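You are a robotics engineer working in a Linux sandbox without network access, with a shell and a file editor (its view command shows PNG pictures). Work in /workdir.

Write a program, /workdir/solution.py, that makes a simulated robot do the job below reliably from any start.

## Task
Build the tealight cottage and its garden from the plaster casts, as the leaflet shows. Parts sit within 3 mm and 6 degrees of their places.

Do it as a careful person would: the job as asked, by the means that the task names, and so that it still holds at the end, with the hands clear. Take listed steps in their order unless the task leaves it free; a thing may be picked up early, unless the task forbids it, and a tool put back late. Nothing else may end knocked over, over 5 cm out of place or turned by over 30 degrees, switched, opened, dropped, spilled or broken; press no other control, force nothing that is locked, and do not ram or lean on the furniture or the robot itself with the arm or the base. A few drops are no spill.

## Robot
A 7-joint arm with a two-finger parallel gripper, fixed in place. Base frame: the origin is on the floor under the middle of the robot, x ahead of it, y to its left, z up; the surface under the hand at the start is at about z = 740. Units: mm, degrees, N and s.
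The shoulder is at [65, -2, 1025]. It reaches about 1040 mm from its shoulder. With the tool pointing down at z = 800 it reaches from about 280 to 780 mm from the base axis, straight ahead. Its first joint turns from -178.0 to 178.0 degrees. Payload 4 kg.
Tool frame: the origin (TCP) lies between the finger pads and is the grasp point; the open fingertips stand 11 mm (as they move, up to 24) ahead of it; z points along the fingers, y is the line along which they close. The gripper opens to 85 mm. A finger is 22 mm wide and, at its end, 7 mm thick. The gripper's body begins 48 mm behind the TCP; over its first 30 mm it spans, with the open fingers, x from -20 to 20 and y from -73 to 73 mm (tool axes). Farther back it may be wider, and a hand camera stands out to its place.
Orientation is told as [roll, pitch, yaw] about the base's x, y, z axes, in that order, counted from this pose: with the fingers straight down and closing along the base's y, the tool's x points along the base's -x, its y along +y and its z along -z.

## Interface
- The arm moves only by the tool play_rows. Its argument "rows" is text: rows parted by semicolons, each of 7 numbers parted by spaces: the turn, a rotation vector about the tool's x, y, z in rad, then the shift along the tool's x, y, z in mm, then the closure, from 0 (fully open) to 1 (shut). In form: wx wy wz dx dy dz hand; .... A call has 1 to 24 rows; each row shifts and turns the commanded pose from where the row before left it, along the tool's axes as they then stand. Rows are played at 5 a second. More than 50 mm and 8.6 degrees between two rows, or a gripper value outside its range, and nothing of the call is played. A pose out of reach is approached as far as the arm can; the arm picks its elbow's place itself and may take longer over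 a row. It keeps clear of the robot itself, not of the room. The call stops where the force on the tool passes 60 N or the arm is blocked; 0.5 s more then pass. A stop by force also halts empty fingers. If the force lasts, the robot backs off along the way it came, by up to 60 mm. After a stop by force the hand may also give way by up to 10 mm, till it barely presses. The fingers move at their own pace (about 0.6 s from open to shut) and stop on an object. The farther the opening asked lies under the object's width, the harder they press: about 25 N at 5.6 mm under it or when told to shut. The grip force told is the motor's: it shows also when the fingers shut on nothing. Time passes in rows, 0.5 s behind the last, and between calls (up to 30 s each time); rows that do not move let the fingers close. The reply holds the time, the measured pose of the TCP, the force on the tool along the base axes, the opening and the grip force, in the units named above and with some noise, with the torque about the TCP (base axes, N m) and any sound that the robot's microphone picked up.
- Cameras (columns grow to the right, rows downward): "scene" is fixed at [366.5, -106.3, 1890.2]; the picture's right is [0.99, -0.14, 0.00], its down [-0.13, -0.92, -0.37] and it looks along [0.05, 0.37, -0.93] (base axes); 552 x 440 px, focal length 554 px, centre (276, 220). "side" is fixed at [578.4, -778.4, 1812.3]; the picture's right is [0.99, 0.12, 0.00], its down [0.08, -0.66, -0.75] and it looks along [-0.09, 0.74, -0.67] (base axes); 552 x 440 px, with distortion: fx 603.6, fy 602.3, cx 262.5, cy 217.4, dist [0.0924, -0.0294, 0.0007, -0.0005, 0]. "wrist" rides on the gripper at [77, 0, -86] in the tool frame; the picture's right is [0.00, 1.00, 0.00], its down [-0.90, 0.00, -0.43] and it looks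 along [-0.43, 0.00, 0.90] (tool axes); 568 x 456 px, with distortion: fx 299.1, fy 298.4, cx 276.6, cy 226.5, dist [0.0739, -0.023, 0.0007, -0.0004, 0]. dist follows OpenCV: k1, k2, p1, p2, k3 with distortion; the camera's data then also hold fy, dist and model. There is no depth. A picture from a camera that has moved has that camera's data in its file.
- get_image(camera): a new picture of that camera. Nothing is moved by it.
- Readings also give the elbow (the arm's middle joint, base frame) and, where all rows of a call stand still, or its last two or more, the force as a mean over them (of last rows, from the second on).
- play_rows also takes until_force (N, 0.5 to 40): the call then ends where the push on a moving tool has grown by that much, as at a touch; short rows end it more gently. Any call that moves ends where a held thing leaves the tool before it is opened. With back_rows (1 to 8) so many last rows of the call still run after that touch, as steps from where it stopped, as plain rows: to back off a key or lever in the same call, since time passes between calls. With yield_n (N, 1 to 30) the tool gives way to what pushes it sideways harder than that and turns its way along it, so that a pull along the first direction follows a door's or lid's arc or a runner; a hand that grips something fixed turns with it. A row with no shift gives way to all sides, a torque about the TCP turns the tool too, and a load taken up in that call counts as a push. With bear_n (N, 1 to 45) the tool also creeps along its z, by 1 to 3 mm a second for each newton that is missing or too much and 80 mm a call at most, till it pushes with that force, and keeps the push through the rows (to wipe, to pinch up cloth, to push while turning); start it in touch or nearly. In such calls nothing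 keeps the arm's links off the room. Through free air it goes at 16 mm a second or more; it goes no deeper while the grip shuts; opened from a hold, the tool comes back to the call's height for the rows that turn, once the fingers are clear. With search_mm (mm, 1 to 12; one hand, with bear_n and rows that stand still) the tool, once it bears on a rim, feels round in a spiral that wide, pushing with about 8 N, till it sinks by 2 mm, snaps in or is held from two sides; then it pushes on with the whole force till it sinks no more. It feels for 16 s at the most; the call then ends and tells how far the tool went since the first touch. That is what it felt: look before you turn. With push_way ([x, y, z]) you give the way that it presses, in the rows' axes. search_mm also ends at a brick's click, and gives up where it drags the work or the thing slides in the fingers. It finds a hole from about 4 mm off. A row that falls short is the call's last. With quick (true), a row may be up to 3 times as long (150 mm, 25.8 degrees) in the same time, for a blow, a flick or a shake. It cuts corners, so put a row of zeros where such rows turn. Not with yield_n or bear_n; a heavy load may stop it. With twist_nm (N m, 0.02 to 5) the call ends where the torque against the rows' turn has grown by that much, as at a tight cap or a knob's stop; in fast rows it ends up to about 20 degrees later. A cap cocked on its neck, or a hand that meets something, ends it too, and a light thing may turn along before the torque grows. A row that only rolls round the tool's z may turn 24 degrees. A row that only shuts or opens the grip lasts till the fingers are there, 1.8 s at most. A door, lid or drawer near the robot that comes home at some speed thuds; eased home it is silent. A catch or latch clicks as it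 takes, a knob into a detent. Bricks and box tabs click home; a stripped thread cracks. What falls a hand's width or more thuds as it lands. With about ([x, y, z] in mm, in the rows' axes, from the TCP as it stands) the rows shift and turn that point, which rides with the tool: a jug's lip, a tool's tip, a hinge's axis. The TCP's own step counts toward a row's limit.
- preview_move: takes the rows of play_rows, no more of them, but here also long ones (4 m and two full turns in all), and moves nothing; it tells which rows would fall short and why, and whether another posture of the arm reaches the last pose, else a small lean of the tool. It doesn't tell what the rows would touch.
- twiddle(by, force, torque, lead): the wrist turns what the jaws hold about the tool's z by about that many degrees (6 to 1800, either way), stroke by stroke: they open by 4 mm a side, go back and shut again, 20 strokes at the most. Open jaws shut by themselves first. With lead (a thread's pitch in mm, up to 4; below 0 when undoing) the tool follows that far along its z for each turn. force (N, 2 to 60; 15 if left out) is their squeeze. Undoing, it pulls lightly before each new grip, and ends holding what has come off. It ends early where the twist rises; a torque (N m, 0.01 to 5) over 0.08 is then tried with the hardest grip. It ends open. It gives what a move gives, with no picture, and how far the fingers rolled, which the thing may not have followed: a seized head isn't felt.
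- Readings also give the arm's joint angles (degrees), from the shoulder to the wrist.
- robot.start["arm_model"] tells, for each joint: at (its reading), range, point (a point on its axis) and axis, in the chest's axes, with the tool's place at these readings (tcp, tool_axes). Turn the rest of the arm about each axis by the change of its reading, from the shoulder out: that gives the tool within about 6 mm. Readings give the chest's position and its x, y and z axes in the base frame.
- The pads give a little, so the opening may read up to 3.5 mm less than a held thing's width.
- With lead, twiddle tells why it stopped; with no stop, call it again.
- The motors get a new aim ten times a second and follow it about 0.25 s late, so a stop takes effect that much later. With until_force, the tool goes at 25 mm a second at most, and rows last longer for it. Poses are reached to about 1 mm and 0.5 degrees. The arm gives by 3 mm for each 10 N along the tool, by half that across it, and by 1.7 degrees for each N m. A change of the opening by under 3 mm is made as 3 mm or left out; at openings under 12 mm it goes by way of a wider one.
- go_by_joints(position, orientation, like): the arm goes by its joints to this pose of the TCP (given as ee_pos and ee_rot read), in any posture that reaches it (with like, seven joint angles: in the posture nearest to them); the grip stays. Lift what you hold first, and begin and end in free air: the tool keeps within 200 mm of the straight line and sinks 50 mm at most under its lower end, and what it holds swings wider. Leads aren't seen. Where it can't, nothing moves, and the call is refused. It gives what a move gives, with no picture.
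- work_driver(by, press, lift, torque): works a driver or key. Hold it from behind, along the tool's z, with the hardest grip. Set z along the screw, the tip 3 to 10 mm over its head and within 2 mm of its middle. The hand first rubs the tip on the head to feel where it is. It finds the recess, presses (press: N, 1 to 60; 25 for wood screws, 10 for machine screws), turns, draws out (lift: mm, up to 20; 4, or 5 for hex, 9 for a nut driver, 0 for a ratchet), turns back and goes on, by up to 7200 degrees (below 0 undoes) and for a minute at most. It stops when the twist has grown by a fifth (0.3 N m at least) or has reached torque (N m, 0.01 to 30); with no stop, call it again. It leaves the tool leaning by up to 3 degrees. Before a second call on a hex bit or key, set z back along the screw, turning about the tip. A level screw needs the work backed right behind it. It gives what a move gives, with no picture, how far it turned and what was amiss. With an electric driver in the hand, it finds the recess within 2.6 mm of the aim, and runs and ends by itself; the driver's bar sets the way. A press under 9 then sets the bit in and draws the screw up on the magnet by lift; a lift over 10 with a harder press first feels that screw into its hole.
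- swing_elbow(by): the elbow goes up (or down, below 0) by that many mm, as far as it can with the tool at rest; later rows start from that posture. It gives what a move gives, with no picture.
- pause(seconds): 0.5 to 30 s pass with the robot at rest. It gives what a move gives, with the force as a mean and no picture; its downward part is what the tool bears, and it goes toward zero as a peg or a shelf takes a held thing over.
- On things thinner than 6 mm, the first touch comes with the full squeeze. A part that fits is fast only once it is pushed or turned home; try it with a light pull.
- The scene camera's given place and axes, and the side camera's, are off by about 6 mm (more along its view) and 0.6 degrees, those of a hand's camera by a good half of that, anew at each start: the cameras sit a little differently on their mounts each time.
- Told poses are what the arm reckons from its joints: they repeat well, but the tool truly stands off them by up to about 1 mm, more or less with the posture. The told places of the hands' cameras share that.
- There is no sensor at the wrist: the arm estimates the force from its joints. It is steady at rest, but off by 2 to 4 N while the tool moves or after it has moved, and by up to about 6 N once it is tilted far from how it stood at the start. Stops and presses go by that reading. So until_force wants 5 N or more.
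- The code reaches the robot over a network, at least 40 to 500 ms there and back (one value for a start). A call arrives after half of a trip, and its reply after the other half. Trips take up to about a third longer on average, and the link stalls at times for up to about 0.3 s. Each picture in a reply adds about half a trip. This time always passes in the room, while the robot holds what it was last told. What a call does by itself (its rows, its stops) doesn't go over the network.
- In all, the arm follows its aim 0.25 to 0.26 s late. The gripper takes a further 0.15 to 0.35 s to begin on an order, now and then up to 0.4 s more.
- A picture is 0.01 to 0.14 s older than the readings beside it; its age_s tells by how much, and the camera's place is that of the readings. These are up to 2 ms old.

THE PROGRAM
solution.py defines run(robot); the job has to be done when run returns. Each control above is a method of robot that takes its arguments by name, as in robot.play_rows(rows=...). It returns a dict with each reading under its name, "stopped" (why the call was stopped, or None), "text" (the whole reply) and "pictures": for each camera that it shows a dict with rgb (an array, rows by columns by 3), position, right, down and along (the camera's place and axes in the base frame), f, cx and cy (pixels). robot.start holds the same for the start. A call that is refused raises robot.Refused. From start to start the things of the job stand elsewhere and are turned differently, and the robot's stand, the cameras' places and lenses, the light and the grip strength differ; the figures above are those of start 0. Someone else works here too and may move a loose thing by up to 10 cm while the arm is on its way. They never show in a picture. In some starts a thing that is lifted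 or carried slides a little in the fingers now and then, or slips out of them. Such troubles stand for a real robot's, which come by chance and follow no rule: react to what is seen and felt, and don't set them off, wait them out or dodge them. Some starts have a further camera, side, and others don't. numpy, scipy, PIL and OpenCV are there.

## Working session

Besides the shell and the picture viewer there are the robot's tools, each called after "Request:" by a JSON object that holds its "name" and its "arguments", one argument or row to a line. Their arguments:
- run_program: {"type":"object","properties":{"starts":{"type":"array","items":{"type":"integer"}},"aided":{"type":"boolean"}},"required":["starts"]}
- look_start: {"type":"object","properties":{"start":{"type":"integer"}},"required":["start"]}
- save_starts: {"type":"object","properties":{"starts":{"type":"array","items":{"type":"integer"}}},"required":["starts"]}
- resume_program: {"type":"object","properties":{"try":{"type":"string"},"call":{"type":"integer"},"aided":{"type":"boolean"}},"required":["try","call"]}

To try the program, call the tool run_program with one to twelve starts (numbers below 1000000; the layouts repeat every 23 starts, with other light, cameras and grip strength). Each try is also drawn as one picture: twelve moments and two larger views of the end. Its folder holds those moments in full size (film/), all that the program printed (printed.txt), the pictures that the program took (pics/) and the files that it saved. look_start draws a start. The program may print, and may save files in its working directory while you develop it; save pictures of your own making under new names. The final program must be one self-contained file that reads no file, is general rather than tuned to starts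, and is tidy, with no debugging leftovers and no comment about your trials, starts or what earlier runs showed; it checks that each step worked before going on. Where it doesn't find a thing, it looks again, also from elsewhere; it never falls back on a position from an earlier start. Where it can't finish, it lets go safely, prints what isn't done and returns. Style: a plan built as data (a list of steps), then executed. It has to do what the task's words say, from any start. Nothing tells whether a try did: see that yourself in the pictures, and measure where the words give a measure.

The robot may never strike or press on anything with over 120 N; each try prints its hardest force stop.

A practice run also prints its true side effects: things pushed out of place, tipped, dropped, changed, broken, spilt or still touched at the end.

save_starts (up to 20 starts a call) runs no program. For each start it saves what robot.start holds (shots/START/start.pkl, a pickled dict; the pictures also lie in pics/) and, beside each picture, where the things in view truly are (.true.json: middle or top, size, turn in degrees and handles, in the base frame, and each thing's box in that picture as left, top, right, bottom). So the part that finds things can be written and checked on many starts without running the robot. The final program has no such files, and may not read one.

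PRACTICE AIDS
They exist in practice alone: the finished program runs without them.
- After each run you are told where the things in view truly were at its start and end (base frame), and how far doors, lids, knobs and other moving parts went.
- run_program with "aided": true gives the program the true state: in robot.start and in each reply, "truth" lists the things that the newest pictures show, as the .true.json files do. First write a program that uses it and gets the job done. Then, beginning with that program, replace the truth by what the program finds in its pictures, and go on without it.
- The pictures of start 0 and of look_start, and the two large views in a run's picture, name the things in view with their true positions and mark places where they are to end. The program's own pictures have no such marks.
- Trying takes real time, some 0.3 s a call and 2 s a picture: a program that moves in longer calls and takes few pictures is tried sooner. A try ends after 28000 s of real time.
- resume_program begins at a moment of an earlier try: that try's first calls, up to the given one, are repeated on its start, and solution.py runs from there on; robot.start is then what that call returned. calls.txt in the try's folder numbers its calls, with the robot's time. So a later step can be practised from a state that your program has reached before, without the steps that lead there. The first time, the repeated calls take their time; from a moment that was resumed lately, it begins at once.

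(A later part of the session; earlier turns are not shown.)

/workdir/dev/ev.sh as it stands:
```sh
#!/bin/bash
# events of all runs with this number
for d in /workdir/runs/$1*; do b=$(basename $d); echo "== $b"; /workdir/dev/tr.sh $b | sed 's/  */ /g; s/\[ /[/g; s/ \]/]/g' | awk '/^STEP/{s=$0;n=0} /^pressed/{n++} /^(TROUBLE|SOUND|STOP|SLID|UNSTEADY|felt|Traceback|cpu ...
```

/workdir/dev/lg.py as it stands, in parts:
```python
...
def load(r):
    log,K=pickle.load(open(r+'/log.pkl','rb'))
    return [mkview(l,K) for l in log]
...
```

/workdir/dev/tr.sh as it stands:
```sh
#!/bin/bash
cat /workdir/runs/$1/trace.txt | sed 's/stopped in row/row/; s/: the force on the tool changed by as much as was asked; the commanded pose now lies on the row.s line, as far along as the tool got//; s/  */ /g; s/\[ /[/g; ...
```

Request:
{"name": "run_program", "arguments": {
  "starts": [12,13]
}}

```text
start 12: the program ran to its end; ended at 1222 s after 693 calls; force stops 0; side effects: none; picture: runs/029_start12/film.png
truly, at the start (base frame, mm): garden base middle [416.0, 208.0, 748.0], turned -104.0 degrees; battery tealight middle [622.0, 141.0, 757.0], turned 26.0 degrees; corner post middle [367.0, 536.0, 776.0], turned -6.0 degrees; corner post middle [0.0, 462.0, 776.0], turned 136.0 degrees; corner post middle [109.0, 379.0, 776.0], turned -85.0 degrees; corner post middle [543.0, 341.0, 776.0], turned -55.0 degrees; picket fence middle [235.0, 302.0, 764.0], turned -39.0 degrees; picket fence middle [260.0, 333.0, 764.0], turned -39.0 degrees; side wall middle [286.0, 364.0, 776.0], turned -39.0 degrees; side wall middle [311.0, 395.0, 776.0], turned -39.0 degrees; door wall middle [337.0, 426.0, 776.0], turned -39.0 degrees; window wall middle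 [362.0, 457.0, 776.0], turned -39.0 degrees; cottage gable middle [140.0, 614.0, 770.0], turned 64.0 degrees; roof slab middle [523.0, 26.0, 754.0], turned 87.0 degrees; chimney pot middle [773.0, 8.0, 752.0], turned -130.0 degrees; potted fir middle [621.0, 280.0, 769.0], turned -176.0 degrees
truly, at the end (base frame, mm): garden base middle [416.0, 208.0, 748.0], turned -104.0 degrees; battery tealight middle [439.0, 203.0, 767.0], turned 26.0 degrees; corner post middle [396.0, 163.0, 783.0], turned -14.0 degrees; corner post middle [419.0, 257.0, 783.0], turned -104.0 degrees; corner post middle [481.0, 241.0, 783.0], turned 166.0 degrees; corner post middle [458.0, 147.0, 783.0], turned 76.0 degrees; picket fence middle [340.0, 181.0, 764.0], turned 76.0 degrees; picket fence middle [362.0, 267.0, 764.0], turned 76.0 degrees; side wall middle [427.0, 155.0, 784.0], turned 165.0 degrees; side wall middle [450.0, 249.0, 784.0], turned 166.0 degrees; door wall middle [408.0, 210.0, 784.0], turned 76.0 degrees; window wall middle [470.0, 194.0, 784.0], turned -104.0 degrees; cottage gable middle [427.0, 155.0, 842.0], turned -104.0 degrees; roof slab middle [406.0, 211.0, 842.0], turned -104.0 degrees; chimney pot middle [427.0, 154.0, 873.0], turned -128.0 degrees; potted fir middle [403.0, 292.0, 777.0], turned -9.0 degrees
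The cottage and its garden are built.
built 20 N 18.4 presses 25

start 13: the program ran to its end; ended at 1535 s after 738 calls; force stops 0; side effects: none; picture: runs/029_start13/film.png
truly, at the start (base frame, mm): garden base middle [433.0, 443.0, 748.0], turned -51.0 degrees; battery tealight middle [382.0, 630.0, 757.0], turned -172.0 degrees; corner post middle [234.0, 842.0, 776.0], turned 88.0 degrees; corner post middle [111.0, 563.0, 776.0], turned 24.0 degrees; corner post middle [80.0, 699.0, 776.0], turned 31.0 degrees; corner post middle [458.0, 605.0, 776.0], turned -42.0 degrees; picket fence middle [169.0, 461.0, 764.0], turned -52.0 degrees; picket fence middle [200.0, 486.0, 764.0], turned -52.0 degrees; side wall middle [232.0, 510.0, 776.0], turned -52.0 degrees; side wall middle [263.0, 535.0, 776.0], turned -52.0 degrees; door wall middle [295.0, 559.0, 776.0], turned -52.0 degrees; window wall middle [326.0, 584.0, 776.0], turned -52.0 degrees; cottage gable middle [147.0, 628.0, 770.0], turned 24.0 degrees; roof slab middle [395.0, 248.0, 754.0], turned -71.0 degrees; chimney pot middle [745.0, 117.0, 752.0], turned 142.0 degrees; potted fir middle [775.0, 280.0, 769.0], turned -160.0 degrees
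truly, at the end (base frame, mm): garden base middle [433.0, 443.0, 748.0], turned -51.0 degrees; battery tealight middle [451.0, 457.0, 767.0], turned -179.0 degrees; corner post middle [445.0, 515.0, 783.0], turned -141.0 degrees; corner post middle [395.0, 475.0, 783.0], turned -50.0 degrees; corner post middle [456.0, 400.0, 783.0], turned 38.0 degrees; corner post middle [506.0, 440.0, 783.0], turned 129.0 degrees; picket fence middle [408.0, 367.0, 764.0], turned -51.0 degrees; picket fence middle [353.0, 435.0, 764.0], turned -51.0 degrees; side wall middle [481.0, 420.0, 784.0], turned 39.0 degrees; side wall middle [421.0, 496.0, 784.0], turned -141.0 degrees; door wall middle [426.0, 438.0, 784.0], turned -51.0 degrees; window wall middle [476.0, 477.0, 784.0], turned -51.0 degrees; cottage gable middle [420.0, 495.0, 842.0], turned -51.0 degrees; roof slab middle [425.0, 436.0, 842.0], turned -51.0 degrees; chimney pot middle [420.0, 495.0, 873.0], turned 137.0 degrees; potted fir middle [456.0, 362.0, 777.0], turned -27.0 degrees
The cottage and its garden are built.
built 20 N 31.3 presses 24
```

```bash
cd /workdir && dev/ev.sh 029; for s in 12 13; do dev/tr.sh 029_start$s | grep '^pressed' | cut -c1-70 | awk '{printf "%s | ", $0; if(NR%3==0) print ""}'; echo; done; python3 - <<'E'
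import pickle
for s in (12,13):
  for n,k,r in pickle.load(open('/workdir/runs/029_start%d/calls.pkl'%s,'rb')):
    if 'search_mm' in k: print(r['clock'],[l for l in r['text'].split('\n') if not l.startswith(('ee_','ft_','chest','joint','elbow','open','finger','clock'))])
E
```

```text
== 029_start12
STEP tealight @48
   pressed None [0.5 2. 1.8] [-0.19 -0.63 1.2] depth 5.8
STEP front left post @88
   pressed row 6 [1.2 0.3 1.8] [-0.07 0.11 8.35] depth 8.8
   felt None [1.3 4. 5.5] [0.75 0.68 -0.45] depth 8.8
STEP back left post @193
   [52/71] hold SLID 0.67 [0.65 0.73 0.59] [0. -1. 0.] [0.22 -0.37 0.03 -0.19 -0.04 0.05]
   pressed None [0.5 2.3 1.7] [0.05 0.94 0.17] depth 8.8
STEP back slab @417
   grasp True 3.1 22 lean 10 28 tips 0 38
STEP front slab @453
   grasp True 1.9 22 lean 30 8 tips 0 38
STEP left fence @548
   pressed row 6 [-1.5 1.5 1.9] [-0.14 0.26 6.92] depth 7.8
   STOP @576 row 2: it sank and bears again, or is held from two sides; the commanded pose is now the measured one
   felt row 2: it sank and bears again, or is held from two sides; the commanded pose is now the measured one [-0.2 0.2 1.3] [0.54 -0
STEP right fir @637
   pressed row 5 [0.8 2.8 2.6] [0.2 0.08 7.82] depth 7.8
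   STOP @674 row 2: it sank and bears again, or is held from two sides; the commanded pose is now the measured one
   felt row 2: it sank and bears again, or is held from two sides; the commanded pose is now the measured one [2.7 1.9 2.3] [2.14 -0.
   cpu 151
== 029_start13
STEP front left post @75
   pressed row 7 [0.2 -1.5 1.3] [-0.06 0.34 9.43] depth 8.8
   STOP @107 row 2: it sank and bears again, or is held from two sides; the commanded pose is now the measured one
   felt row 2: it sank and bears again, or is held from two sides; the commanded pose is now the measured one [-0.2 -0.2 2.2] [1.91 0
STEP back right post @134
   pressed None [-2.1 -3.6 0.7] [0.3 -0.93 0.31] depth 8.8
STEP back slab @484
   grasp True 2.0 22 lean 30 8 tips 0 38
STEP front slab @510
   grasp True 1.9 22 lean 30 8 tips 0 38
STEP left fir @650
   [244/184] hold SLID 0.66 [0.63 0.7 0.56] [0. -0.5 0.] [0.02 -0.07 0. 0.02 -0.01 0.]
   pressed row 7 [1.6 -2.1 1.4] [-0.75 -0.14 8.] depth 7.8
   STOP @684 row 2: it sank and bears again, or is held from two sides; the commanded pose is now the measured one
   felt row 2: it sank and bears again, or is held from two sides; the commanded pose is now the measured one [2.4 -1.9 2.] [-3.16 -0
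STEP right fir @688
   pressed row 7 [0.7 -2. 1.9] [0.6 -0.84 6.56] depth 7.8
   felt None [7.1 -6.1 6.6] [-0.96 -2.1 0.55] depth 7.8
   cpu 141
pressed row 7 [-0.1 2.6 0.9] [0.08 0.16 5.28] depth 5.8 | pressed None [0.5 2. 1.8] [-0.19 -0.63 1.2] depth 5.8 | pressed row 6 [1. 1.1 1.] [0.17 -0.09 8.54] depth 8.8 | 
pressed row 6 [1.2 0.3 1.8] [-0.07 0.11 8.35] depth 8.8 | pressed None [0.7 1.2 1.1] [-0.41 -0.63 0.54] depth 8.8 | pressed None [0.4 0.3 2.] [0.47 -0.53 0.39] depth 8.8 | 
pressed row 6 [1.8 1.3 2.5] [-0.48 -0.47 8.91] depth 8.8 | pressed None [0.5 2.3 1.7] [0.05 0.94 0.17] depth 8.8 | pressed None [0.2 0.4 1.4] [-0.26 -0.37 0.58] depth 56 | 
pressed None [-0.5 0.5 1.1] [0.33 0.24 0.6] depth 56 | pressed None [-0.4 2. 2.4] [-0.51 -0.65 0.18] depth 56 | pressed None [0.9 2.3 0.8] [-0.02 -0.18 0.64] depth 56 | 
pressed None [0.3 1. 2.] [-0.08 -0.44 0.47] depth 7.2 | pressed None [0.9 0.7 -0.4] [-0.46 -0.51 0.67] depth 7.2 | pressed None [0.1 0.3 2.6] [0.18 -0.34 0.43] depth 22.3 | 
pressed None [3.5 1.9 3.9] [-0.46 0.72 1.69] depth 8 | pressed None [0. 1.8 3.8] [-0.2 -0.47 1.12] depth 8 | pressed None [0.4 0.7 3.5] [0.53 0.12 1.41] depth 11 | 
pressed None [-1.1 2.1 3.2] [-0.1 -0.1 1.61] depth 11 | pressed row 5 [0.6 1.6 1.3] [-0.22 0.22 7.52] depth 7.8 | pressed row 6 [-1.5 1.5 1.9] [-0.14 0.26 6.92] depth 7.8 | 
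pressed row 10 [0.4 0.5 1.6] [0.41 0.87 0.6] depth 7.8 | pressed None [-0.3 2.1 0.9] [-0.1 -0.54 0.39] depth 7.8 | pressed row 5 [-0.2 1.9 1.8] [0.45 -0.34 7.47] depth 7.8 | 
pressed row 5 [0.8 2.8 2.6] [0.2 0.08 7.82] depth 7.8 | 
pressed None [-2.1 -1.3 1.6] [-0.12 -0.36 0.51] depth 5.8 | pressed row 8 [0.6 -2.6 2.2] [0.61 0.39 8.09] depth 8.8 | pressed row 7 [0.2 -1.5 1.3] [-0.06 0.34 9.43] depth 8.8 | 
pressed None [-1. 0.9 1.7] [-0.46 0.63 1.46] depth 8.8 | pressed row 6 [0.9 -1.3 1.] [0.18 -0.52 7.46] depth 8.8 | pressed None [-2.1 -3.6 0.7] [0.3 -0.93 0.31] depth 8.8 | 
pressed None [3.2 0.8 0.5] [0.1 0.76 1.35] depth 8.8 | pressed None [1.6 0. 0.8] [-0.54 -0.28 0.57] depth 56 | pressed None [2.4 -2.7 1.] [0.35 -0.33 0.33] depth 56 | 
pressed None [1.3 -1.4 1.6] [-0.06 0.65 0.26] depth 56 | pressed None [1.6 -1.1 2.1] [-0.45 -0.52 1.13] depth 56 | pressed None [0.6 -0.2 0.6] [0.15 -0.06 0.65] depth 7.2 | 
pressed None [0.8 -1.7 1.1] [0.01 0.29 0.65] depth 7.2 | pressed None [0.9 -1.4 4.4] [0.46 -0.12 1.89] depth 22.3 | pressed None [3.1 -1.1 2.5] [0.28 0.59 0.72] depth 8 | 
pressed None [1.4 -3. 3.] [0.01 0.19 0.89] depth 8 | pressed None [2.1 -0.9 3.2] [-0.22 0.55 1.29] depth 11 | pressed None [2. -2.9 3.3] [-0.55 0.24 1.26] depth 11 | 
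pressed None [0.9 -2.7 2.6] [-0.39 -0.5 0.56] depth 7.8 | pressed None [1.9 -3.3 1.8] [0.12 0.3 0.26] depth 7.8 | pressed row 6 [1.5 -2.4 0.9] [-0.53 -0.11 7.55] depth 7.8 | 
pressed row 7 [1.6 -2.1 1.4] [-0.75 -0.14 8.] depth 7.8 | pressed row 7 [1.7 -2.3 1.4] [0.62 -0.62 6.98] depth 7.8 | pressed row 7 [0.7 -2. 1.9] [0.6 -0.84 6.56] depth 7.8 | 

234.9 ['mean force: [2.26, 1.11, 6.67]', 'the tool went since the first touch: [0.3, -0.4, 0.0]']
1007.7 ['mean force: [-0.57, 0.16, 5.3]', 'the tool went since the first touch: [-0.3, -0.3, -6.7]', 'stopped in row 2: it sank and bears again, or is held from two sides; the commanded pose is now the measured one']
1186.6 ['mean force: [0.32, 1.58, 6.29]', 'the tool went since the first touch: [-1.6, -1.9, -7.9]', 'stopped in row 2: it sank and bears again, or is held from two sides; the commanded pose is now the measured one']
245.3 ['mean force: [-0.41, -1.52, 5.33]', 'the tool went since the first touch: [1.4, -2.5, -9.0]', 'stopped in row 2: it sank and bears again, or is held from two sides; the commanded pose is now the measured one']
1401.7 ['mean force: [1.2, -2.2, 5.92]', 'the tool went since the first touch: [-2.3, 1.8, -7.1]', 'stopped in row 2: it sank and bears again, or is held from two sides; the commanded pose is now the measured one']
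1494.8 ['mean force: [2.41, -3.96, 7.4]', 'the tool went since the first touch: [-1.9, 0.4, 0.3]']
```

```bash
cd /workdir && ls && wc -l src/*.py && cat dev/build.py && ls runs 2>/dev/null | tail -5
```

```text
dev
pics
runs
shots
solution.py
src
start0
view
   13 src/0_head.py
  198 src/a_geom.py
  196 src/b_view.py
  132 src/c_kit.py
  277 src/d_hand.py
  312 src/e_find.py
  182 src/f_plan.py
  560 src/g_build.py
 1870 total
# build.py [debug|file] [stop=STEP] [from=RUN:NAME[:survey]]
import glob,sys,pickle,base64
fs=sorted(glob.glob('/workdir/src/*.py'))
txt='\n\n'.join(open(f).read().rstrip()+'\n' for f in fs)
opt=dict(a.split('=') for a in sys.argv[2:])
res=None
if 'from' in opt:
    r,n,*m=opt['from'].split(':');d=glob.glob('/workdir/runs/%s*'%r)[0]
    S=pickle.load(open(d+'/saves.pkl','rb'))[n];S['mode']=m[0] if m else 'trouble' if n[0]=='T' else 'step'
    res=base64.b64encode(pickle.dumps(S)).decode();print(d.split('/')[-1],'call',S['calls'])
if len(sys.argv)>1: txt=txt.replace('.join(undone)','.join(undone[:2])')
if len(sys.argv)>1: txt+='\n\nRESUME=%r\nSTOP=%r\nOPT=%r\n'%(res,opt.get('stop'),{k:eval(v) for k,v in opt.items() if k.isupper()})+open('/workdir/dev/t_debug.py' if sys.argv[1]=='debug' else sys.argv[1]).read()
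if len(sys.argv)==1:
    import re
    txt=txt.replace('\n\ndef trace(*words, show=None):\n    pass\n','')
    txt=re.sub(r'^ *trace\(.*\n','',txt,flags=re.M);compile(txt,'solution.py','exec');assert 'trace' not in txt
open('/workdir/solution.py','w').write(txt)
028_start25
028_start27
028_start29
029_start12
029_start13
```

```bash
cd /workdir && cat src/0_head.py src/a_geom.py src/b_view.py src/c_kit.py
```

```text
import contextlib
import itertools
from collections import Counter, namedtuple
from functools import cached_property, lru_cache

import cv2
import numpy as np
from scipy.spatial import ConvexHull, cKDTree
from scipy.spatial.transform import Rotation


def trace(*words, show=None):
    pass
# ---------------------------------------------------------------- geometry

UP = np.array([0.0, 0.0, 1.0])
STILL = np.zeros(3)
TOOL_DOWN = np.diag([-1.0, 1.0, -1.0])


def unit(v):
    v = np.asarray(v, float)
    return v / np.maximum(np.linalg.norm(v, axis=-1, keepdims=True), 1e-12)


def wrap(angle, period=360.0):
    return (angle + period / 2) % period - period / 2


def pose(position=(0, 0, 0), rotation=None):
    T = np.eye(4)
    T[:3, 3] = position
    if rotation is not None:
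        T[:3, :3] = rotation
    return T


def spin(vector):
    """The rotation matrix of a rotation vector in degrees."""
    return cv2.Rodrigues(np.radians(np.asarray(vector, float)))[0]


def shift(x=0.0, y=0.0, z=0.0):
    return pose((x, y, z))


def turn(x=0.0, y=0.0, z=0.0):
    return pose(rotation=spin((x, y, z)))


def flat(x, y, z, yaw):
    return pose((x, y, z), spin((0, 0, yaw)))


def about(point, vector):
    """The motion that turns about a point."""
    return shift(*point) @ turn(*vector) @ shift(*-np.asarray(point))


def inv(T):
    return pose(-T[:3, :3].T @ T[:3, 3], T[:3, :3].T)


def apply(T, points):
    return np.asarray(points, float) @ T[:3, :3].T + T[:3, 3]


def nudge(d):
    """The small motion of six numbers: a shift in mm, then a rotation vector in degrees."""
    return pose(d[:3], spin(d[3:6]))


def offset(A, B):
    """The six numbers d with B = A @ nudge(d)."""
    D = inv(A) @ B
    return np.r_[D[:3, 3], Rotation.from_matrix(D[:3, :3]).as_rotvec(degrees=True)]


def heading(v):
    return float(np.degrees(np.arctan2(v[1], v[0])))


def lean(T):
    """Degrees between a frame's z and the vertical."""
    return float(np.degrees(np.arccos(np.clip(T[2, 2], -1, 1))))


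class Solid:
    """The convex hull of some points: material, or with hole=True a cavity inside one other solid."""

    def __init__(self, points, hole=False):
        self.points, self.hole = np.asarray(points, float), hole
        self.hull = ConvexHull(self.points)
        equations = self.hull.equations
        self.planes = equations[np.unique(np.round(equations, 3) + 0.0, axis=0, return_index=True)[1]]

    def moved(self, T):
        return Solid(apply(T, self.points), self.hole)

    def edges(self):
        """Yields each edge's ends and the normals of the two faces that meet there."""
        hull = self.hull
        for i, corners in enumerate(hull.simplices):
            for k, j in enumerate(hull.neighbors[i]):
                n1, n2 = hull.equations[i, :3], hull.equations[j, :3]
                if j > i and n1 @ n2 < 0.9999:
                    a, b = sorted(np.delete(corners, k))
                    yield self.points[a], self.points[b], n1, n2

    @cached_property
    def ways(self):
        """The directions of its long edges."""
        ways = [unit(b - a) for a, b, _, _ in self.edges() if np.linalg.norm(b - a) > 12]
        kept = [UP]
        for way in ways:
            if np.abs(np.array(kept) @ way).max() < 0.97:
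                kept.append(way)
        return np.array(kept)

    def depth(self, points):
        """How far points lie inside; below zero outside."""
        return -(points @ self.planes[:, :3].T + self.planes[:, 3]).max(axis=-1)

    def chord(self, eye, points):
        """The share of each line from the eye to a point that runs through the solid."""
        start = self.planes[:, :3] @ eye + self.planes[:, 3]
        rate = (points - eye) @ self.planes[:, :3].T
        rate[np.abs(rate) < 1e-9] = 1e-9
        t = -start / rate
        enter = np.where(rate < 0, t, 0).max(axis=1).clip(0, 1)
        leave = np.where(rate > 0, t, 1).min(axis=1).clip(0, 1)
        return np.maximum(leave - enter, 0)


def span(v):
    return (-v / 2, v / 2) if np.isscalar(v) else v


def box(x, y, z, **kind):
    """Each argument is a range, or a width about zero."""
    return Solid([(a, b, c) for a in span(x) for b in span(y) for c in span(z)], **kind)


def lathe(profile, x=0.0, y=0.0, sides=24, **kind):
    """A convex body of revolution from (radius, height) pairs."""
    angles = np.arange(sides) * 2 * np.pi / sides
    grow = 2 / (1 + np.cos(np.pi / sides))
    return Solid([(x + grow * r * np.cos(a), y + grow * r * np.sin(a), z) for r, z in profile for a in angles], **kind)


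def prism(outline, x, **kind):
    """A convex outline in y and z, drawn out along x."""
    return Solid([(a, b, c) for a in span(x) for b, c in outline], **kind)


class Shape:
    """A body made of solids, with points along all of its creases and outlines.

    Of a `matt` body, little but the outer outline shows in a picture.
    """

    def __init__(self, solids, step=2.0, matt=False):
        self.solids, self.matt = solids, matt
        self.material = [s for s in solids if not s.hole]
        self.corners = np.vstack([s.points for s in self.material])
        self.centre = (self.corners.min(0) + self.corners.max(0)) / 2
        self.radius = np.linalg.norm(self.corners - self.centre, axis=1).max()
        self.step = step

    def inside(self, points):
        return sum((s.depth(points) > 0) * (-1 if s.hole else 1) for s in self.solids) > 0

    @cached_property
    def marks(self):
        """Edge points, their tangents, the normals beside them, and whether they are creases."""
        rows = []
        for solid in self.solids:
            for a, b, n1, n2 in solid.edges():
                length = np.linalg.norm(b - a)
                count = max(1, int(length / self.step))
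                if length > 0.3:
                    rows += [np.r_[a + (b - a) * (i + 0.5) / count, (b - a) / length, n1, n2] for i in range(count)]
        rows = np.array(rows)
        points, tangents, n1, n2 = np.split(rows, 4, axis=1)
        angles = (np.arange(24) + 0.5) * np.pi / 12
        ring = np.cos(angles)[:, None, None] * n1 + np.sin(angles)[:, None, None] * np.cross(tangents, n1)
        filled = self.inside(points + 0.1 * ring).sum(axis=0)
        crease = (n1 * n2).sum(1) < np.cos(np.radians(24))
        keep = (filled > 0) & (filled < 24) & ((filled != 12) | ~crease)
        keep[np.setdiff1d(np.arange(len(rows)), np.unique(np.round(points, 2) + 0.0, axis=0, return_index=True)[1])] = False
        return points[keep], tangents[keep], n1[keep], n2[keep], crease[keep]

    def hides(self, eye, points):
        """Which points the body hides from the eye (all in its own frame)."""
        reach = np.linalg.norm(points - eye, axis=1)
        along = np.clip((points - eye) @ (self.centre - eye) / reach ** 2, 0, 1)
        near = np.linalg.norm(eye + along[:, None] * (points - eye) - self.centre, axis=1) < self.radius + 1
        hidden = np.zeros(len(points), bool)
        if near.any():
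            through = sum(s.chord(eye, points[near]) * (-1 if s.hole else 1) for s in self.solids)
            hidden[near] = through * reach[near] > 0.2
        return hidden

    def seen_from(self, eye):
        """The edge points and tangents that show from an eye in the body's frame."""
        points, tangents, n1, n2, crease = self.marks
        sight = eye - points
        shown = crease | ((n1 * sight).sum(1) * (n2 * sight).sum(1) < 0)
        points, tangents = points[shown], tangents[shown]
        free = ~self.hides(eye, points)
        return points[free], tangents[free]
# ---------------------------------------------------------------- pictures

PIXEL_ORIGIN = -0.5
CHROMA_WEIGHT = 1.5
EDGE_FLOOR = 3.0
CHANCE, STRAY_RIDGE = 0.45, 0.12
DIRECTIONS = 12


class View:
    """One picture with its camera. `told` is the camera's pose as reported, `T` as calibrated."""

    def __init__(self, picture, correction=np.eye(4)):
        self.rgb = np.asarray(picture["rgb"])
        axes = np.array([picture["right"], picture["down"], picture["along"]], float).T
        self.told = pose(picture["position"], Rotation.from_matrix(axes).as_matrix())
        self.T = self.told @ correction
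        self.focal = np.array([picture["f"], picture.get("fy", picture["f"])], float)
        self.middle = np.array([picture["cx"], picture["cy"]], float) + PIXEL_ORIGIN
        self.dist = np.array(picture.get("dist", np.zeros(5)), float)
        self.size = np.array(self.rgb.shape[1::-1])
        self.screens = []

    @property
    def eye(self):
        return self.T[:3, 3]

    def pixels(self, local):
        """Pixels of points in the camera's frame."""
        k1, k2, p1, p2, k3 = self.dist
        z = np.maximum(local[..., 2], 1e-3)
        x, y = np.clip(local[..., 0] / z, -1.6, 1.6), np.clip(local[..., 1] / z, -1.6, 1.6)
        r2 = x * x + y * y
        radial = 1 + r2 * (k1 + r2 * (k2 + r2 * k3))
        u = x * radial + 2 * p1 * x * y + p2 * (r2 + 2 * x * x)
        v = y * radial + p1 * (r2 + 2 * y * y) + 2 * p2 * x * y
        return np.stack([u, v], axis=-1) * self.focal + self.middle

    def project(self, points):
        return self.pixels(apply(inv(self.T), points))

    def within(self, pixels, margin=0):
        return ((pixels >= margin) & (pixels <= self.size - 1 - margin)).all(axis=-1)

    def rays(self, pixels):
        plain = (np.asarray(pixels, float).reshape(-1, 1, 2) - self.middle) / self.focal
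        plain = cv2.undistortPoints(plain, np.eye(3), self.dist).reshape(-1, 2)
        return np.c_[plain, np.ones(len(plain))] @ self.T[:3, :3].T

    def on_level(self, pixels, z):
        rays = self.rays(pixels)
        return self.eye + rays * ((z - self.eye[2]) / np.minimum(rays[:, 2:], -1e-3))

    @cached_property
    def tones(self):
        """Brightness and two colour differences, as floats."""
        return cv2.cvtColor(self.rgb.astype(np.float32), cv2.COLOR_RGB2YCrCb)

    def sample(self, image, pixels, how=cv2.INTER_LINEAR):
        grid = pixels.reshape(-1, pixels.shape[-2], 2).astype(np.float32)
        values = cv2.remap(image, grid[..., 0], grid[..., 1], how, borderMode=cv2.BORDER_REPLICATE)
        return values.reshape(pixels.shape[:-1] + image.shape[2:])

    def edges_of(self, shape, T, others=()):
        """A placed shape's visible edge points (own frame), with their pixels and normals in the picture."""
        points, tangents = shape.seen_from(apply(inv(T), self.eye))
        world = apply(T, points)
        pixels = self.project(world)
        way = self.project(world + 0.2 * tangents @ T[:3, :3].T) - pixels
        keep = self.within(pixels, 4) & (apply(inv(self.T), world)[:, 2] > 20)
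        normals = unit(way)[:, ::-1] * (1, -1)
        for other, place in list(others) + self.screens:
            if keep.any():
                back = inv(place)
                keep[keep] = ~other.hides(apply(back, self.eye), apply(back, world[keep]))
        weights = np.minimum(np.linalg.norm(way, axis=1) / 0.2 * shape.step / 3, 1)
        if shape.matt and keep.any():
            covered = paint(np.zeros(self.rgb.shape[:2], np.uint8), [self.project(apply(T, s.points)) for s in shape.material], 1)
            weights[self.sample(cv2.erode(covered, np.ones((5, 5))), pixels[None])[0] > 0] *= 0.2
        return points[keep], pixels[keep], normals[keep], weights[keep]

    @cached_property
    def ridges(self):
        """How clearly an edge runs through each pixel: a picture for each direction, one below the other."""
        tones = self.tones * np.float32([1, CHROMA_WEIGHT, CHROMA_WEIGHT]) ** 0.5
        dx, dy = (cv2.Sobel(tones, cv2.CV_32F, *order, scale=0.25) for order in ((1, 0), (0, 1)))
        xx, xy, yy = (cv2.GaussianBlur((a * b).sum(-1), (0, 0), 0.7) for a, b in ((dx, dx), (dx, dy), (dy, dy)))
        pictures = []
        for angle in np.arange(DIRECTIONS, dtype=np.float32) * np.pi / DIRECTIONS:
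            c, s = np.cos(angle), np.sin(angle)
            power = np.maximum(xx * c * c + xy * 2 * c * s + yy * s * s, 0)
            step = np.sqrt(power)
            beside = sum(cv2.warpAffine(step, np.c_[np.eye(2), (k * c, k * s)], step.shape[::-1], borderMode=cv2.BORDER_REPLICATE)
                         for k in (-2, 2)) / 2
            pictures.append(np.maximum(step - beside, 0) / (step + 4) * (power / (xx + yy + 1e-3)) ** 2)
        return np.vstack(pictures)

    @cached_property
    def wide_ridges(self):
        return cv2.dilate(self.ridges, np.ones((3, 3))) - 0.05

    def scan(self, shape, T, ways, steps, others, coarse=False):
        """Shifts a shape by some steps along some directions, and heeds the edges that this moves in the picture.

        Returns how much more clearly than by chance they show at each step, and their weight.
        """
        points, pixels, normals, weights = self.edges_of(shape, T, others)
        if not len(points):
            return np.zeros(len(steps)), 0.0
        world = apply(T, points)
        rates = np.linalg.norm([((self.project(world + way) - pixels) * normals).sum(1) for way in ways], axis=0)
        weights = weights * np.minimum(rates, 0.8) ** 2
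        moved = self.project(world + (steps @ ways)[:, None])
        shown = self.within(moved, 2)
        moved[..., 1] += self.size[1] * (np.round(np.arctan2(*normals.T[::-1]) / np.pi * DIRECTIONS) % DIRECTIONS)
        return (self.sample(self.wide_ridges if coarse else self.ridges, moved) - STRAY_RIDGE) * shown @ weights, weights.sum()

    def find_edges(self, pixels, normals, reach):
        """Looks along the normals for steps in the picture: their distances and strengths."""
        steps = np.arange(-reach - 1, reach + 1.01, 0.5)
        across = pixels[:, None] + steps[:, None] * normals[:, None]
        along = (normals[:, ::-1] * (1, -1))[:, None]
        profile = sum(self.sample(self.tones, across + k * along, cv2.INTER_CUBIC) for k in (-1.3, 0, 1.3)) / 3
        slope = (profile[:, 3:] + profile[:, 2:-1] - profile[:, 1:-2] - profile[:, :-3]) / 2
        strength = np.sqrt(slope[..., 0] ** 2 + CHROMA_WEIGHT * (slope[..., 1:] ** 2).sum(-1))
        places = (steps[1:-2] + steps[2:-1]) / 2
        left, mid, right = strength[:, :-2], strength[:, 1:-1], strength[:, 2:]
        merit = np.sqrt(mid) * ((mid >= left) & (mid > right)) * np.exp(-0.5 * (places[1:-1] / (0.6 * reach)) ** 2)
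        rows, best = np.arange(len(pixels)), merit.argmax(axis=1)
        a, b, c = left[rows, best], mid[rows, best], right[rows, best]
        found = places[1:-1][best] + 0.25 * (a - c) / np.minimum(a - 2 * b + c, -1e-6)
        return np.clip(found, -reach, reach), b * (merit[rows, best] > 0)


def paint(image, outlines, value):
    for outline in outlines:
        hull = cv2.convexHull(np.clip(outline, -4000, 4000).astype(np.float32))
        cv2.fillConvexPoly(image, np.round(hull * 8).astype(np.int32), value, shift=3)
    return image


def crowded(pixels, normals, gap=2.6):
    """Marks edge points that have another edge running close beside them in the picture."""
    marks = np.zeros(len(pixels), bool)
    i, j = cKDTree(pixels).query_pairs(5.0, output_type="ndarray").T
    apart = np.abs(((pixels[j] - pixels[i]) * normals[i]).sum(1))
    sideways = np.abs(((pixels[j] - pixels[i]) * normals[i][:, ::-1] * (1, -1)).sum(1))
    close = (np.abs((normals[i] * normals[j]).sum(1)) > 0.9) & (apart > 0.35 + 0.2 * sideways) & (apart < gap)
    marks[i[close]] = marks[j[close]] = True
    return marks


Fit = namedtuple("Fit", "values support evidence")


def fit_edges(scenes, sigmas, start=None, reaches=(6, 4, 2.5, 2, 2)):
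    """Finds the numbers that lay the models' edges on those of the pictures.

    scenes(values) lists (view, camera pose, shape, pose, other bodies); sigmas tell how far each
    number is expected to lie from zero. The result also holds the share of the edges that were met,
    and how many more were met than chance would give.
    """
    sigmas = np.asarray(sigmas, float)
    free = np.flatnonzero(sigmas > 0)
    values = np.zeros(len(sigmas)) if start is None else np.array(start, float)
    for reach in reaches:
        targets = []
        for view, camera, shape, T, others in scenes(values):
            view.T = camera
            points, pixels, normals, weights = view.edges_of(shape, T, others)
            if len(points):
                weights = weights * np.where(crowded(pixels, normals), 0.1, 1)
                found, strength = view.find_edges(pixels, normals, reach)
                clear = strength ** 2 / (strength ** 2 + EDGE_FLOOR ** 2)
                targets.append((points, normals, (pixels * normals).sum(1) + found, weights, clear))
            else:
                targets.append((points, normals, weights, weights, weights))
        weights, clear = (np.concatenate([t[k] for t in targets]) for k in (3, 4))
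        if weights.sum() < 5:
            return Fit(values, 0.0, 0.0)

        def misses(trial):
            return np.concatenate([(view.pixels(apply(inv(camera) @ T, t[0])) * t[1]).sum(1) - t[2]
                                   for (view, camera, _, T, _), t in zip(scenes(trial), targets)])

        miss = misses(values)
        slopes = np.stack([(misses(values + 0.01 * np.eye(len(values))[k]) - miss) / 0.01 for k in free], axis=1)
        step = np.zeros(len(free))
        for scale in np.geomspace(reach / 2, reach / 6, 6):
            trust = weights * clear / (1 + ((miss + slopes @ step) / scale) ** 2) ** 2
            normal = slopes.T @ (slopes * trust[:, None]) + np.diag(sigmas[free] ** -2.0)
            step = -np.linalg.solve(normal, slopes.T @ (trust * miss) + values[free] / sigmas[free] ** 2)
        values[free] += step
        miss = miss + slopes @ step
    met = weights * clear * (np.abs(miss) < 0.8)
    return Fit(values, float(met.sum() / weights.sum()), float(met.sum() - CHANCE * weights.sum()))
# ---------------------------------------------------------------- the kit and the plan

TABLE = 740.0
ROUND = tuple(range(0, 360, 15))

# A way to hold a part: the axis along which the jaws close, the part's width there, the outline of
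# the faces that the pads meet (in the other two axes), spots on them to aim at, and a cost.
Grip = namedtuple("Grip", "axis width face spots cost")


def patch(u, v):
    (u0, u1), (v0, v1) = span(u), span(v)
    return [(u0, v0), (u1, v0), (u1, v1), (u0, v1)]


class Kind:
    """A sort of thing.

    `tint` is its colour beside the table's, `turns` are the turns about its z that leave it the same,
    and `twins` are poses with the same outline, which only a close look tells apart.
    """

    def __init__(self, name, solids, tint, turns=(0, 180), twins=(), grips=(), **looks):
        self.name, self.shape, self.tint = name, Shape(solids, **looks), np.array(tint)
        self.turns, self.twins, self.grips = turns, twins, grips

    @cached_property
    def rests(self):
        """The different ways in which it can lie on a level top, the upright one first."""
        if not self.grips:
            return [np.eye(4)]
        corners = self.shape.corners
        volumes = [s.hull.volume for s in self.shape.material]
        weight = np.average([s.points.mean(0) for s in self.shape.material], axis=0, weights=volumes)
        hull, found = Solid(corners), {}
        for plane in sorted(hull.planes, key=lambda p: p[2]):
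            down, height = plane[:3], -(plane[:3] @ weight + plane[3])
            if hull.depth(weight + height * down) > -1e-3 and (down[2] < -0.99 or height < 2.2 * np.ptp(corners, axis=0).min()):
                T = pose(rotation=Rotation.align_vectors([-UP], [down])[0].as_matrix())
                T[:3, 3] = -apply(T, self.shape.centre)
                T[2, 3] = -apply(T, corners)[:, 2].min() + T[2, 3]
                found.setdefault((round(height / 1.5), round(down[2] * 3)), T)
        return list(found.values())


def wall(name, length):
    return Kind(name, [box(length, 6.85, (0, 55.4))], (-0.43, 0.0, 0.2), grips=[
        Grip(1, 6.85, patch(length, (0, 55.4)), [(0, 46), (-14, 46), (14, 46), (-length / 2 + 9, 28), (length / 2 - 9, 28)], 0.0),
        Grip(0, length, patch(6.85, (0, 55.4)), [(0, 42), (0, 28)], 1.5),
        Grip(2, 55.4, patch(length, 6.85), [(0, 0), (-length / 4, 0), (length / 4, 0)], 2.0)])


def both_sides(solid):
    return [solid, solid.moved(turn(z=180))]


BASE = Kind("base", [box(200, 162, (0, 16)), lathe([(19.6, 10.2), (19.6, 16)], 0, 23, sides=36, hole=True)]
            + [box((x - 9.3, x + 9.3), (y - 9.3, y + 9.3), (7.2, 16), hole=True) for x in (-48, 48) for y in (-9, 55)]
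            + [lathe([(11.5, 8.2), (11.5, 16)], x, -33, hole=True) for x in (-78, 78)]
            + [box((x - 28.45, x + 28.45), (-70.85, -63.15), (8.2, 16), hole=True) for x in (-44, 44)],
            (-0.69, 0.3, 0.0), turns=(0,), twins=[turn(z=180)])
SLOTS = [shift(0, y, 8) for y in range(-100, 101, 40)]
RACK = Kind("rack", [box(100, 244, (2, 18))] + [box(100, (y - 4.6, y + 4.6), (8, 18), hole=True) for y in range(-100, 101, 40)],
            (-0.4, 0.0, -0.5), step=3.0)
TEALIGHT = Kind("tealight", [lathe([(19.1, 0), (19.1, 16.5)], sides=36), lathe([(2.4, 16.5), (4.6, 23.4), (0, 34)], sides=12)],
                (-0.31, 0.0, 0.33), turns=ROUND, step=3.0, grips=[Grip(1, 38.2, patch(9, (0, 16.5)), [(0, 12)], 0.0)])
POST = Kind("post", [box(17.8, 17.8, (0, 64.6)), box((5, 8.9), 8.2, (0, 64.6), hole=True), box(8.2, (5, 8.9), (0, 64.6), hole=True),
                     lathe([(2.9, 64.6), (2.9, 69.3), (1.75, 72)], sides=12)],
            (-0.4, 0.0, -0.6), turns=(0,), twins=[turn(z=a) for a in (90, 180, 270)], step=1.5,
            grips=[Grip(axis, 17.8, patch(17.8, (0, 64.6)), [(0, 52), (0, 43), (0, 33)], 0.0) for axis in (0, 1)])
SIDE_WALL, DOOR_WALL, WINDOW_WALL = wall("side wall", 52.7), wall("door wall", 84.5), wall("window wall", 84.5)
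GABLE = Kind("gable", [prism([(-46, 0), (46, 0), (46, 7.5), (8.5, 36.7), (-8.5, 36.7), (-46, 7.5)], 18),
                       lathe([(2.95, 36.7), (2.95, 56), (1.77, 59)], sides=12)]
             + both_sides(prism([(46, 0), (46, 7.5), (50.3, 12.6), (53.1, 10.2), (51.5, 0)], 18)), (-0.44, 0.0, 0.05),
             grips=[Grip(0, 18, [(-46, 0), (46, 0), (46, 7.5), (8.5, 36.7), (-8.5, 36.7), (-46, 7.5)], [(0, 22)], 0.0),
                    Grip(1, 5.9, patch(3, (39, 56)), [(0, 47)], 2.5)])
RIDGE = Kind("ridge", [box(123.6, 15.7, (0, 11.4))] + both_sides(lathe([(3.7, 0), (3.7, 11.4)], 48, sides=16, hole=True)),
             (-0.37, -0.03, -0.4), grips=[Grip(1, 15.7, patch(123.6, (0, 11.4)), [(0, 7)], 0.0),
                                        Grip(2, 11.4, patch(80, 15.7), [(0, 0)], 1.0)])
DORMER = [(-14, 9.5), (-3.3, 22.3), (12.5, 9.5)]
SLAB = Kind("slab", [box(123.5, 46, (4, 9.5)),
                     Solid([(x, y, z) for x in (-11, 11) for y, z in DORMER] + [(0, 0.2, 27), (0, 22.2, 9.5)])]
            + both_sides(box((32.5, 37.5), 35, (0, 4))), (-1.16, -0.24, -0.25), turns=(0,), twins=[turn(z=180)],
            grips=[Grip(0, 22, DORMER, [(-2, 15)], 0.0), Grip(1, 46, patch(123.5, (4, 9.5)), [(0, 7)], 0.5)])
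POT = Kind("chimney pot", [lathe([(7.45, 0), (7.45, 19.3)]), lathe([(9, 19.3), (9, 23.9)]),
                           lathe([(3.55, 0), (3.55, 19.3)], sides=16, hole=True), lathe([(3.55, 19.3), (3.55, 23.9)], sides=16, hole=True)],
           (-0.8, -0.12, -0.7), turns=ROUND, grips=[Grip(1, 18, patch(6, (19.3, 23.9)), [(0, 21.6)], 0.0)])
FENCE = Kind("fence", [box(56, 7, (0, 11))]
             + [Solid([(x + u, y, z) for u, z in [(-3.45, 11), (3.45, 11), (3.45, 28), (0, 32), (-3.45, 28)] for y in (-3, 3)])
                for x in range(-24, 25, 12)], (-0.35, 0.0, 0.2), step=1.5,
             grips=[Grip(1, 6, patch(56, (12, 29)), [(0, 22)], 0.0), Grip(0, 56, patch(6, (12, 28)), [(0, 22)], 0.5)])
FIR = Kind("fir", [lathe([(10.9, 0), (10.9, 17.7)]), lathe([(12.2, 17.7), (15.2, 19.6), (10.3, 30.2)]),
                   lathe([(10.3, 30.2), (12.4, 32.2), (7.2, 42.5)]), lathe([(7.2, 42.5), (9, 44.5), (0, 60)])],
           (-0.32, 0.35, -0.9), turns=ROUND, matt=True, grips=[Grip(1, 30, patch(7, (17.6, 21.6)), [(0, 19.6)], 0.0)])
RACKED = [FENCE, SIDE_WALL, DOOR_WALL, WINDOW_WALL]
OUTERMOST = [SLAB, POT, FENCE, FIR]
PARTS = [TEALIGHT, POST, GABLE, RIDGE, SLAB, POT, FIR] + RACKED


class Step:
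    """One part to set: its place in the base's frame, how far it slides in, the earlier steps whose
    parts carry or guide it, and the direction that it comes from (in its own frame)."""

    def __init__(self, name, kind, place, depth, guides=(), way=UP):
        self.name, self.kind, self.place, self.depth, self.guides, self.way = name, kind, place, depth, guides, way


ROOF = shift(0, -46, 79.5) @ turn(x=38) @ shift(0, 23.9, -4)
BETWEEN_EAVE_AND_RIDGE = spin((-19, 0, 0)) @ UP
PLAN = [
    Step("tealight", TEALIGHT, flat(0, 23, 10.2, 0), 5.8),
    Step("front left post", POST, flat(-48, -9, 7.2, 0), 8.8),
    Step("front right post", POST, flat(48, -9, 7.2, 90), 8.8),
    Step("back right post", POST, flat(48, 55, 7.2, 180), 8.8),
    Step("back left post", POST, flat(-48, 55, 7.2, 270), 8.8),
    Step("window wall", WINDOW_WALL, flat(0, 55, 16, 0), 56, ("back left post", "back right post")),
    Step("left wall", SIDE_WALL, flat(-48, 23, 16, 90), 56, ("front left post", "back left post")),
    Step("right wall", SIDE_WALL, flat(48, 23, 16, 90), 56, ("front right post", "back right post")),
    Step("door wall", DOOR_WALL, flat(0, -9, 16, 0), 56, ("front left post", "front right post")),
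    Step("left gable", GABLE, flat(-48, 23, 72, 0), 7.2, ("front left post", "back left post")),
    Step("right gable", GABLE, flat(48, 23, 72, 0), 7.2, ("front right post", "back right post")),
    Step("ridge", RIDGE, flat(0, 23, 108.7, 0), 22.3, ("left gable", "right gable")),
    Step("back slab", SLAB, flat(0, 23, 0, 180) @ ROOF, 8, ("left gable", "right gable"), BETWEEN_EAVE_AND_RIDGE),
    Step("front slab", SLAB, flat(0, 23, 0, 0) @ ROOF, 8, ("left gable", "right gable"), BETWEEN_EAVE_AND_RIDGE),
    Step("left chimney pot", POT, flat(-48, 23, 120.2, 0), 11, ("left gable",)),
    Step("right chimney pot", POT, flat(48, 23, 120.2, 0), 11, ("right gable",)),
    Step("left fence", FENCE, flat(-44, -67, 8.2, 0), 7.8),
    Step("right fence", FENCE, flat(44, -67, 8.2, 0), 7.8),
    Step("left fir", FIR, flat(-78, -33, 8.2, 0), 7.8),
    Step("right fir", FIR, flat(78, -33, 8.2, 0), 7.8),
]
STEPS = {step.name: step for step in PLAN}
```

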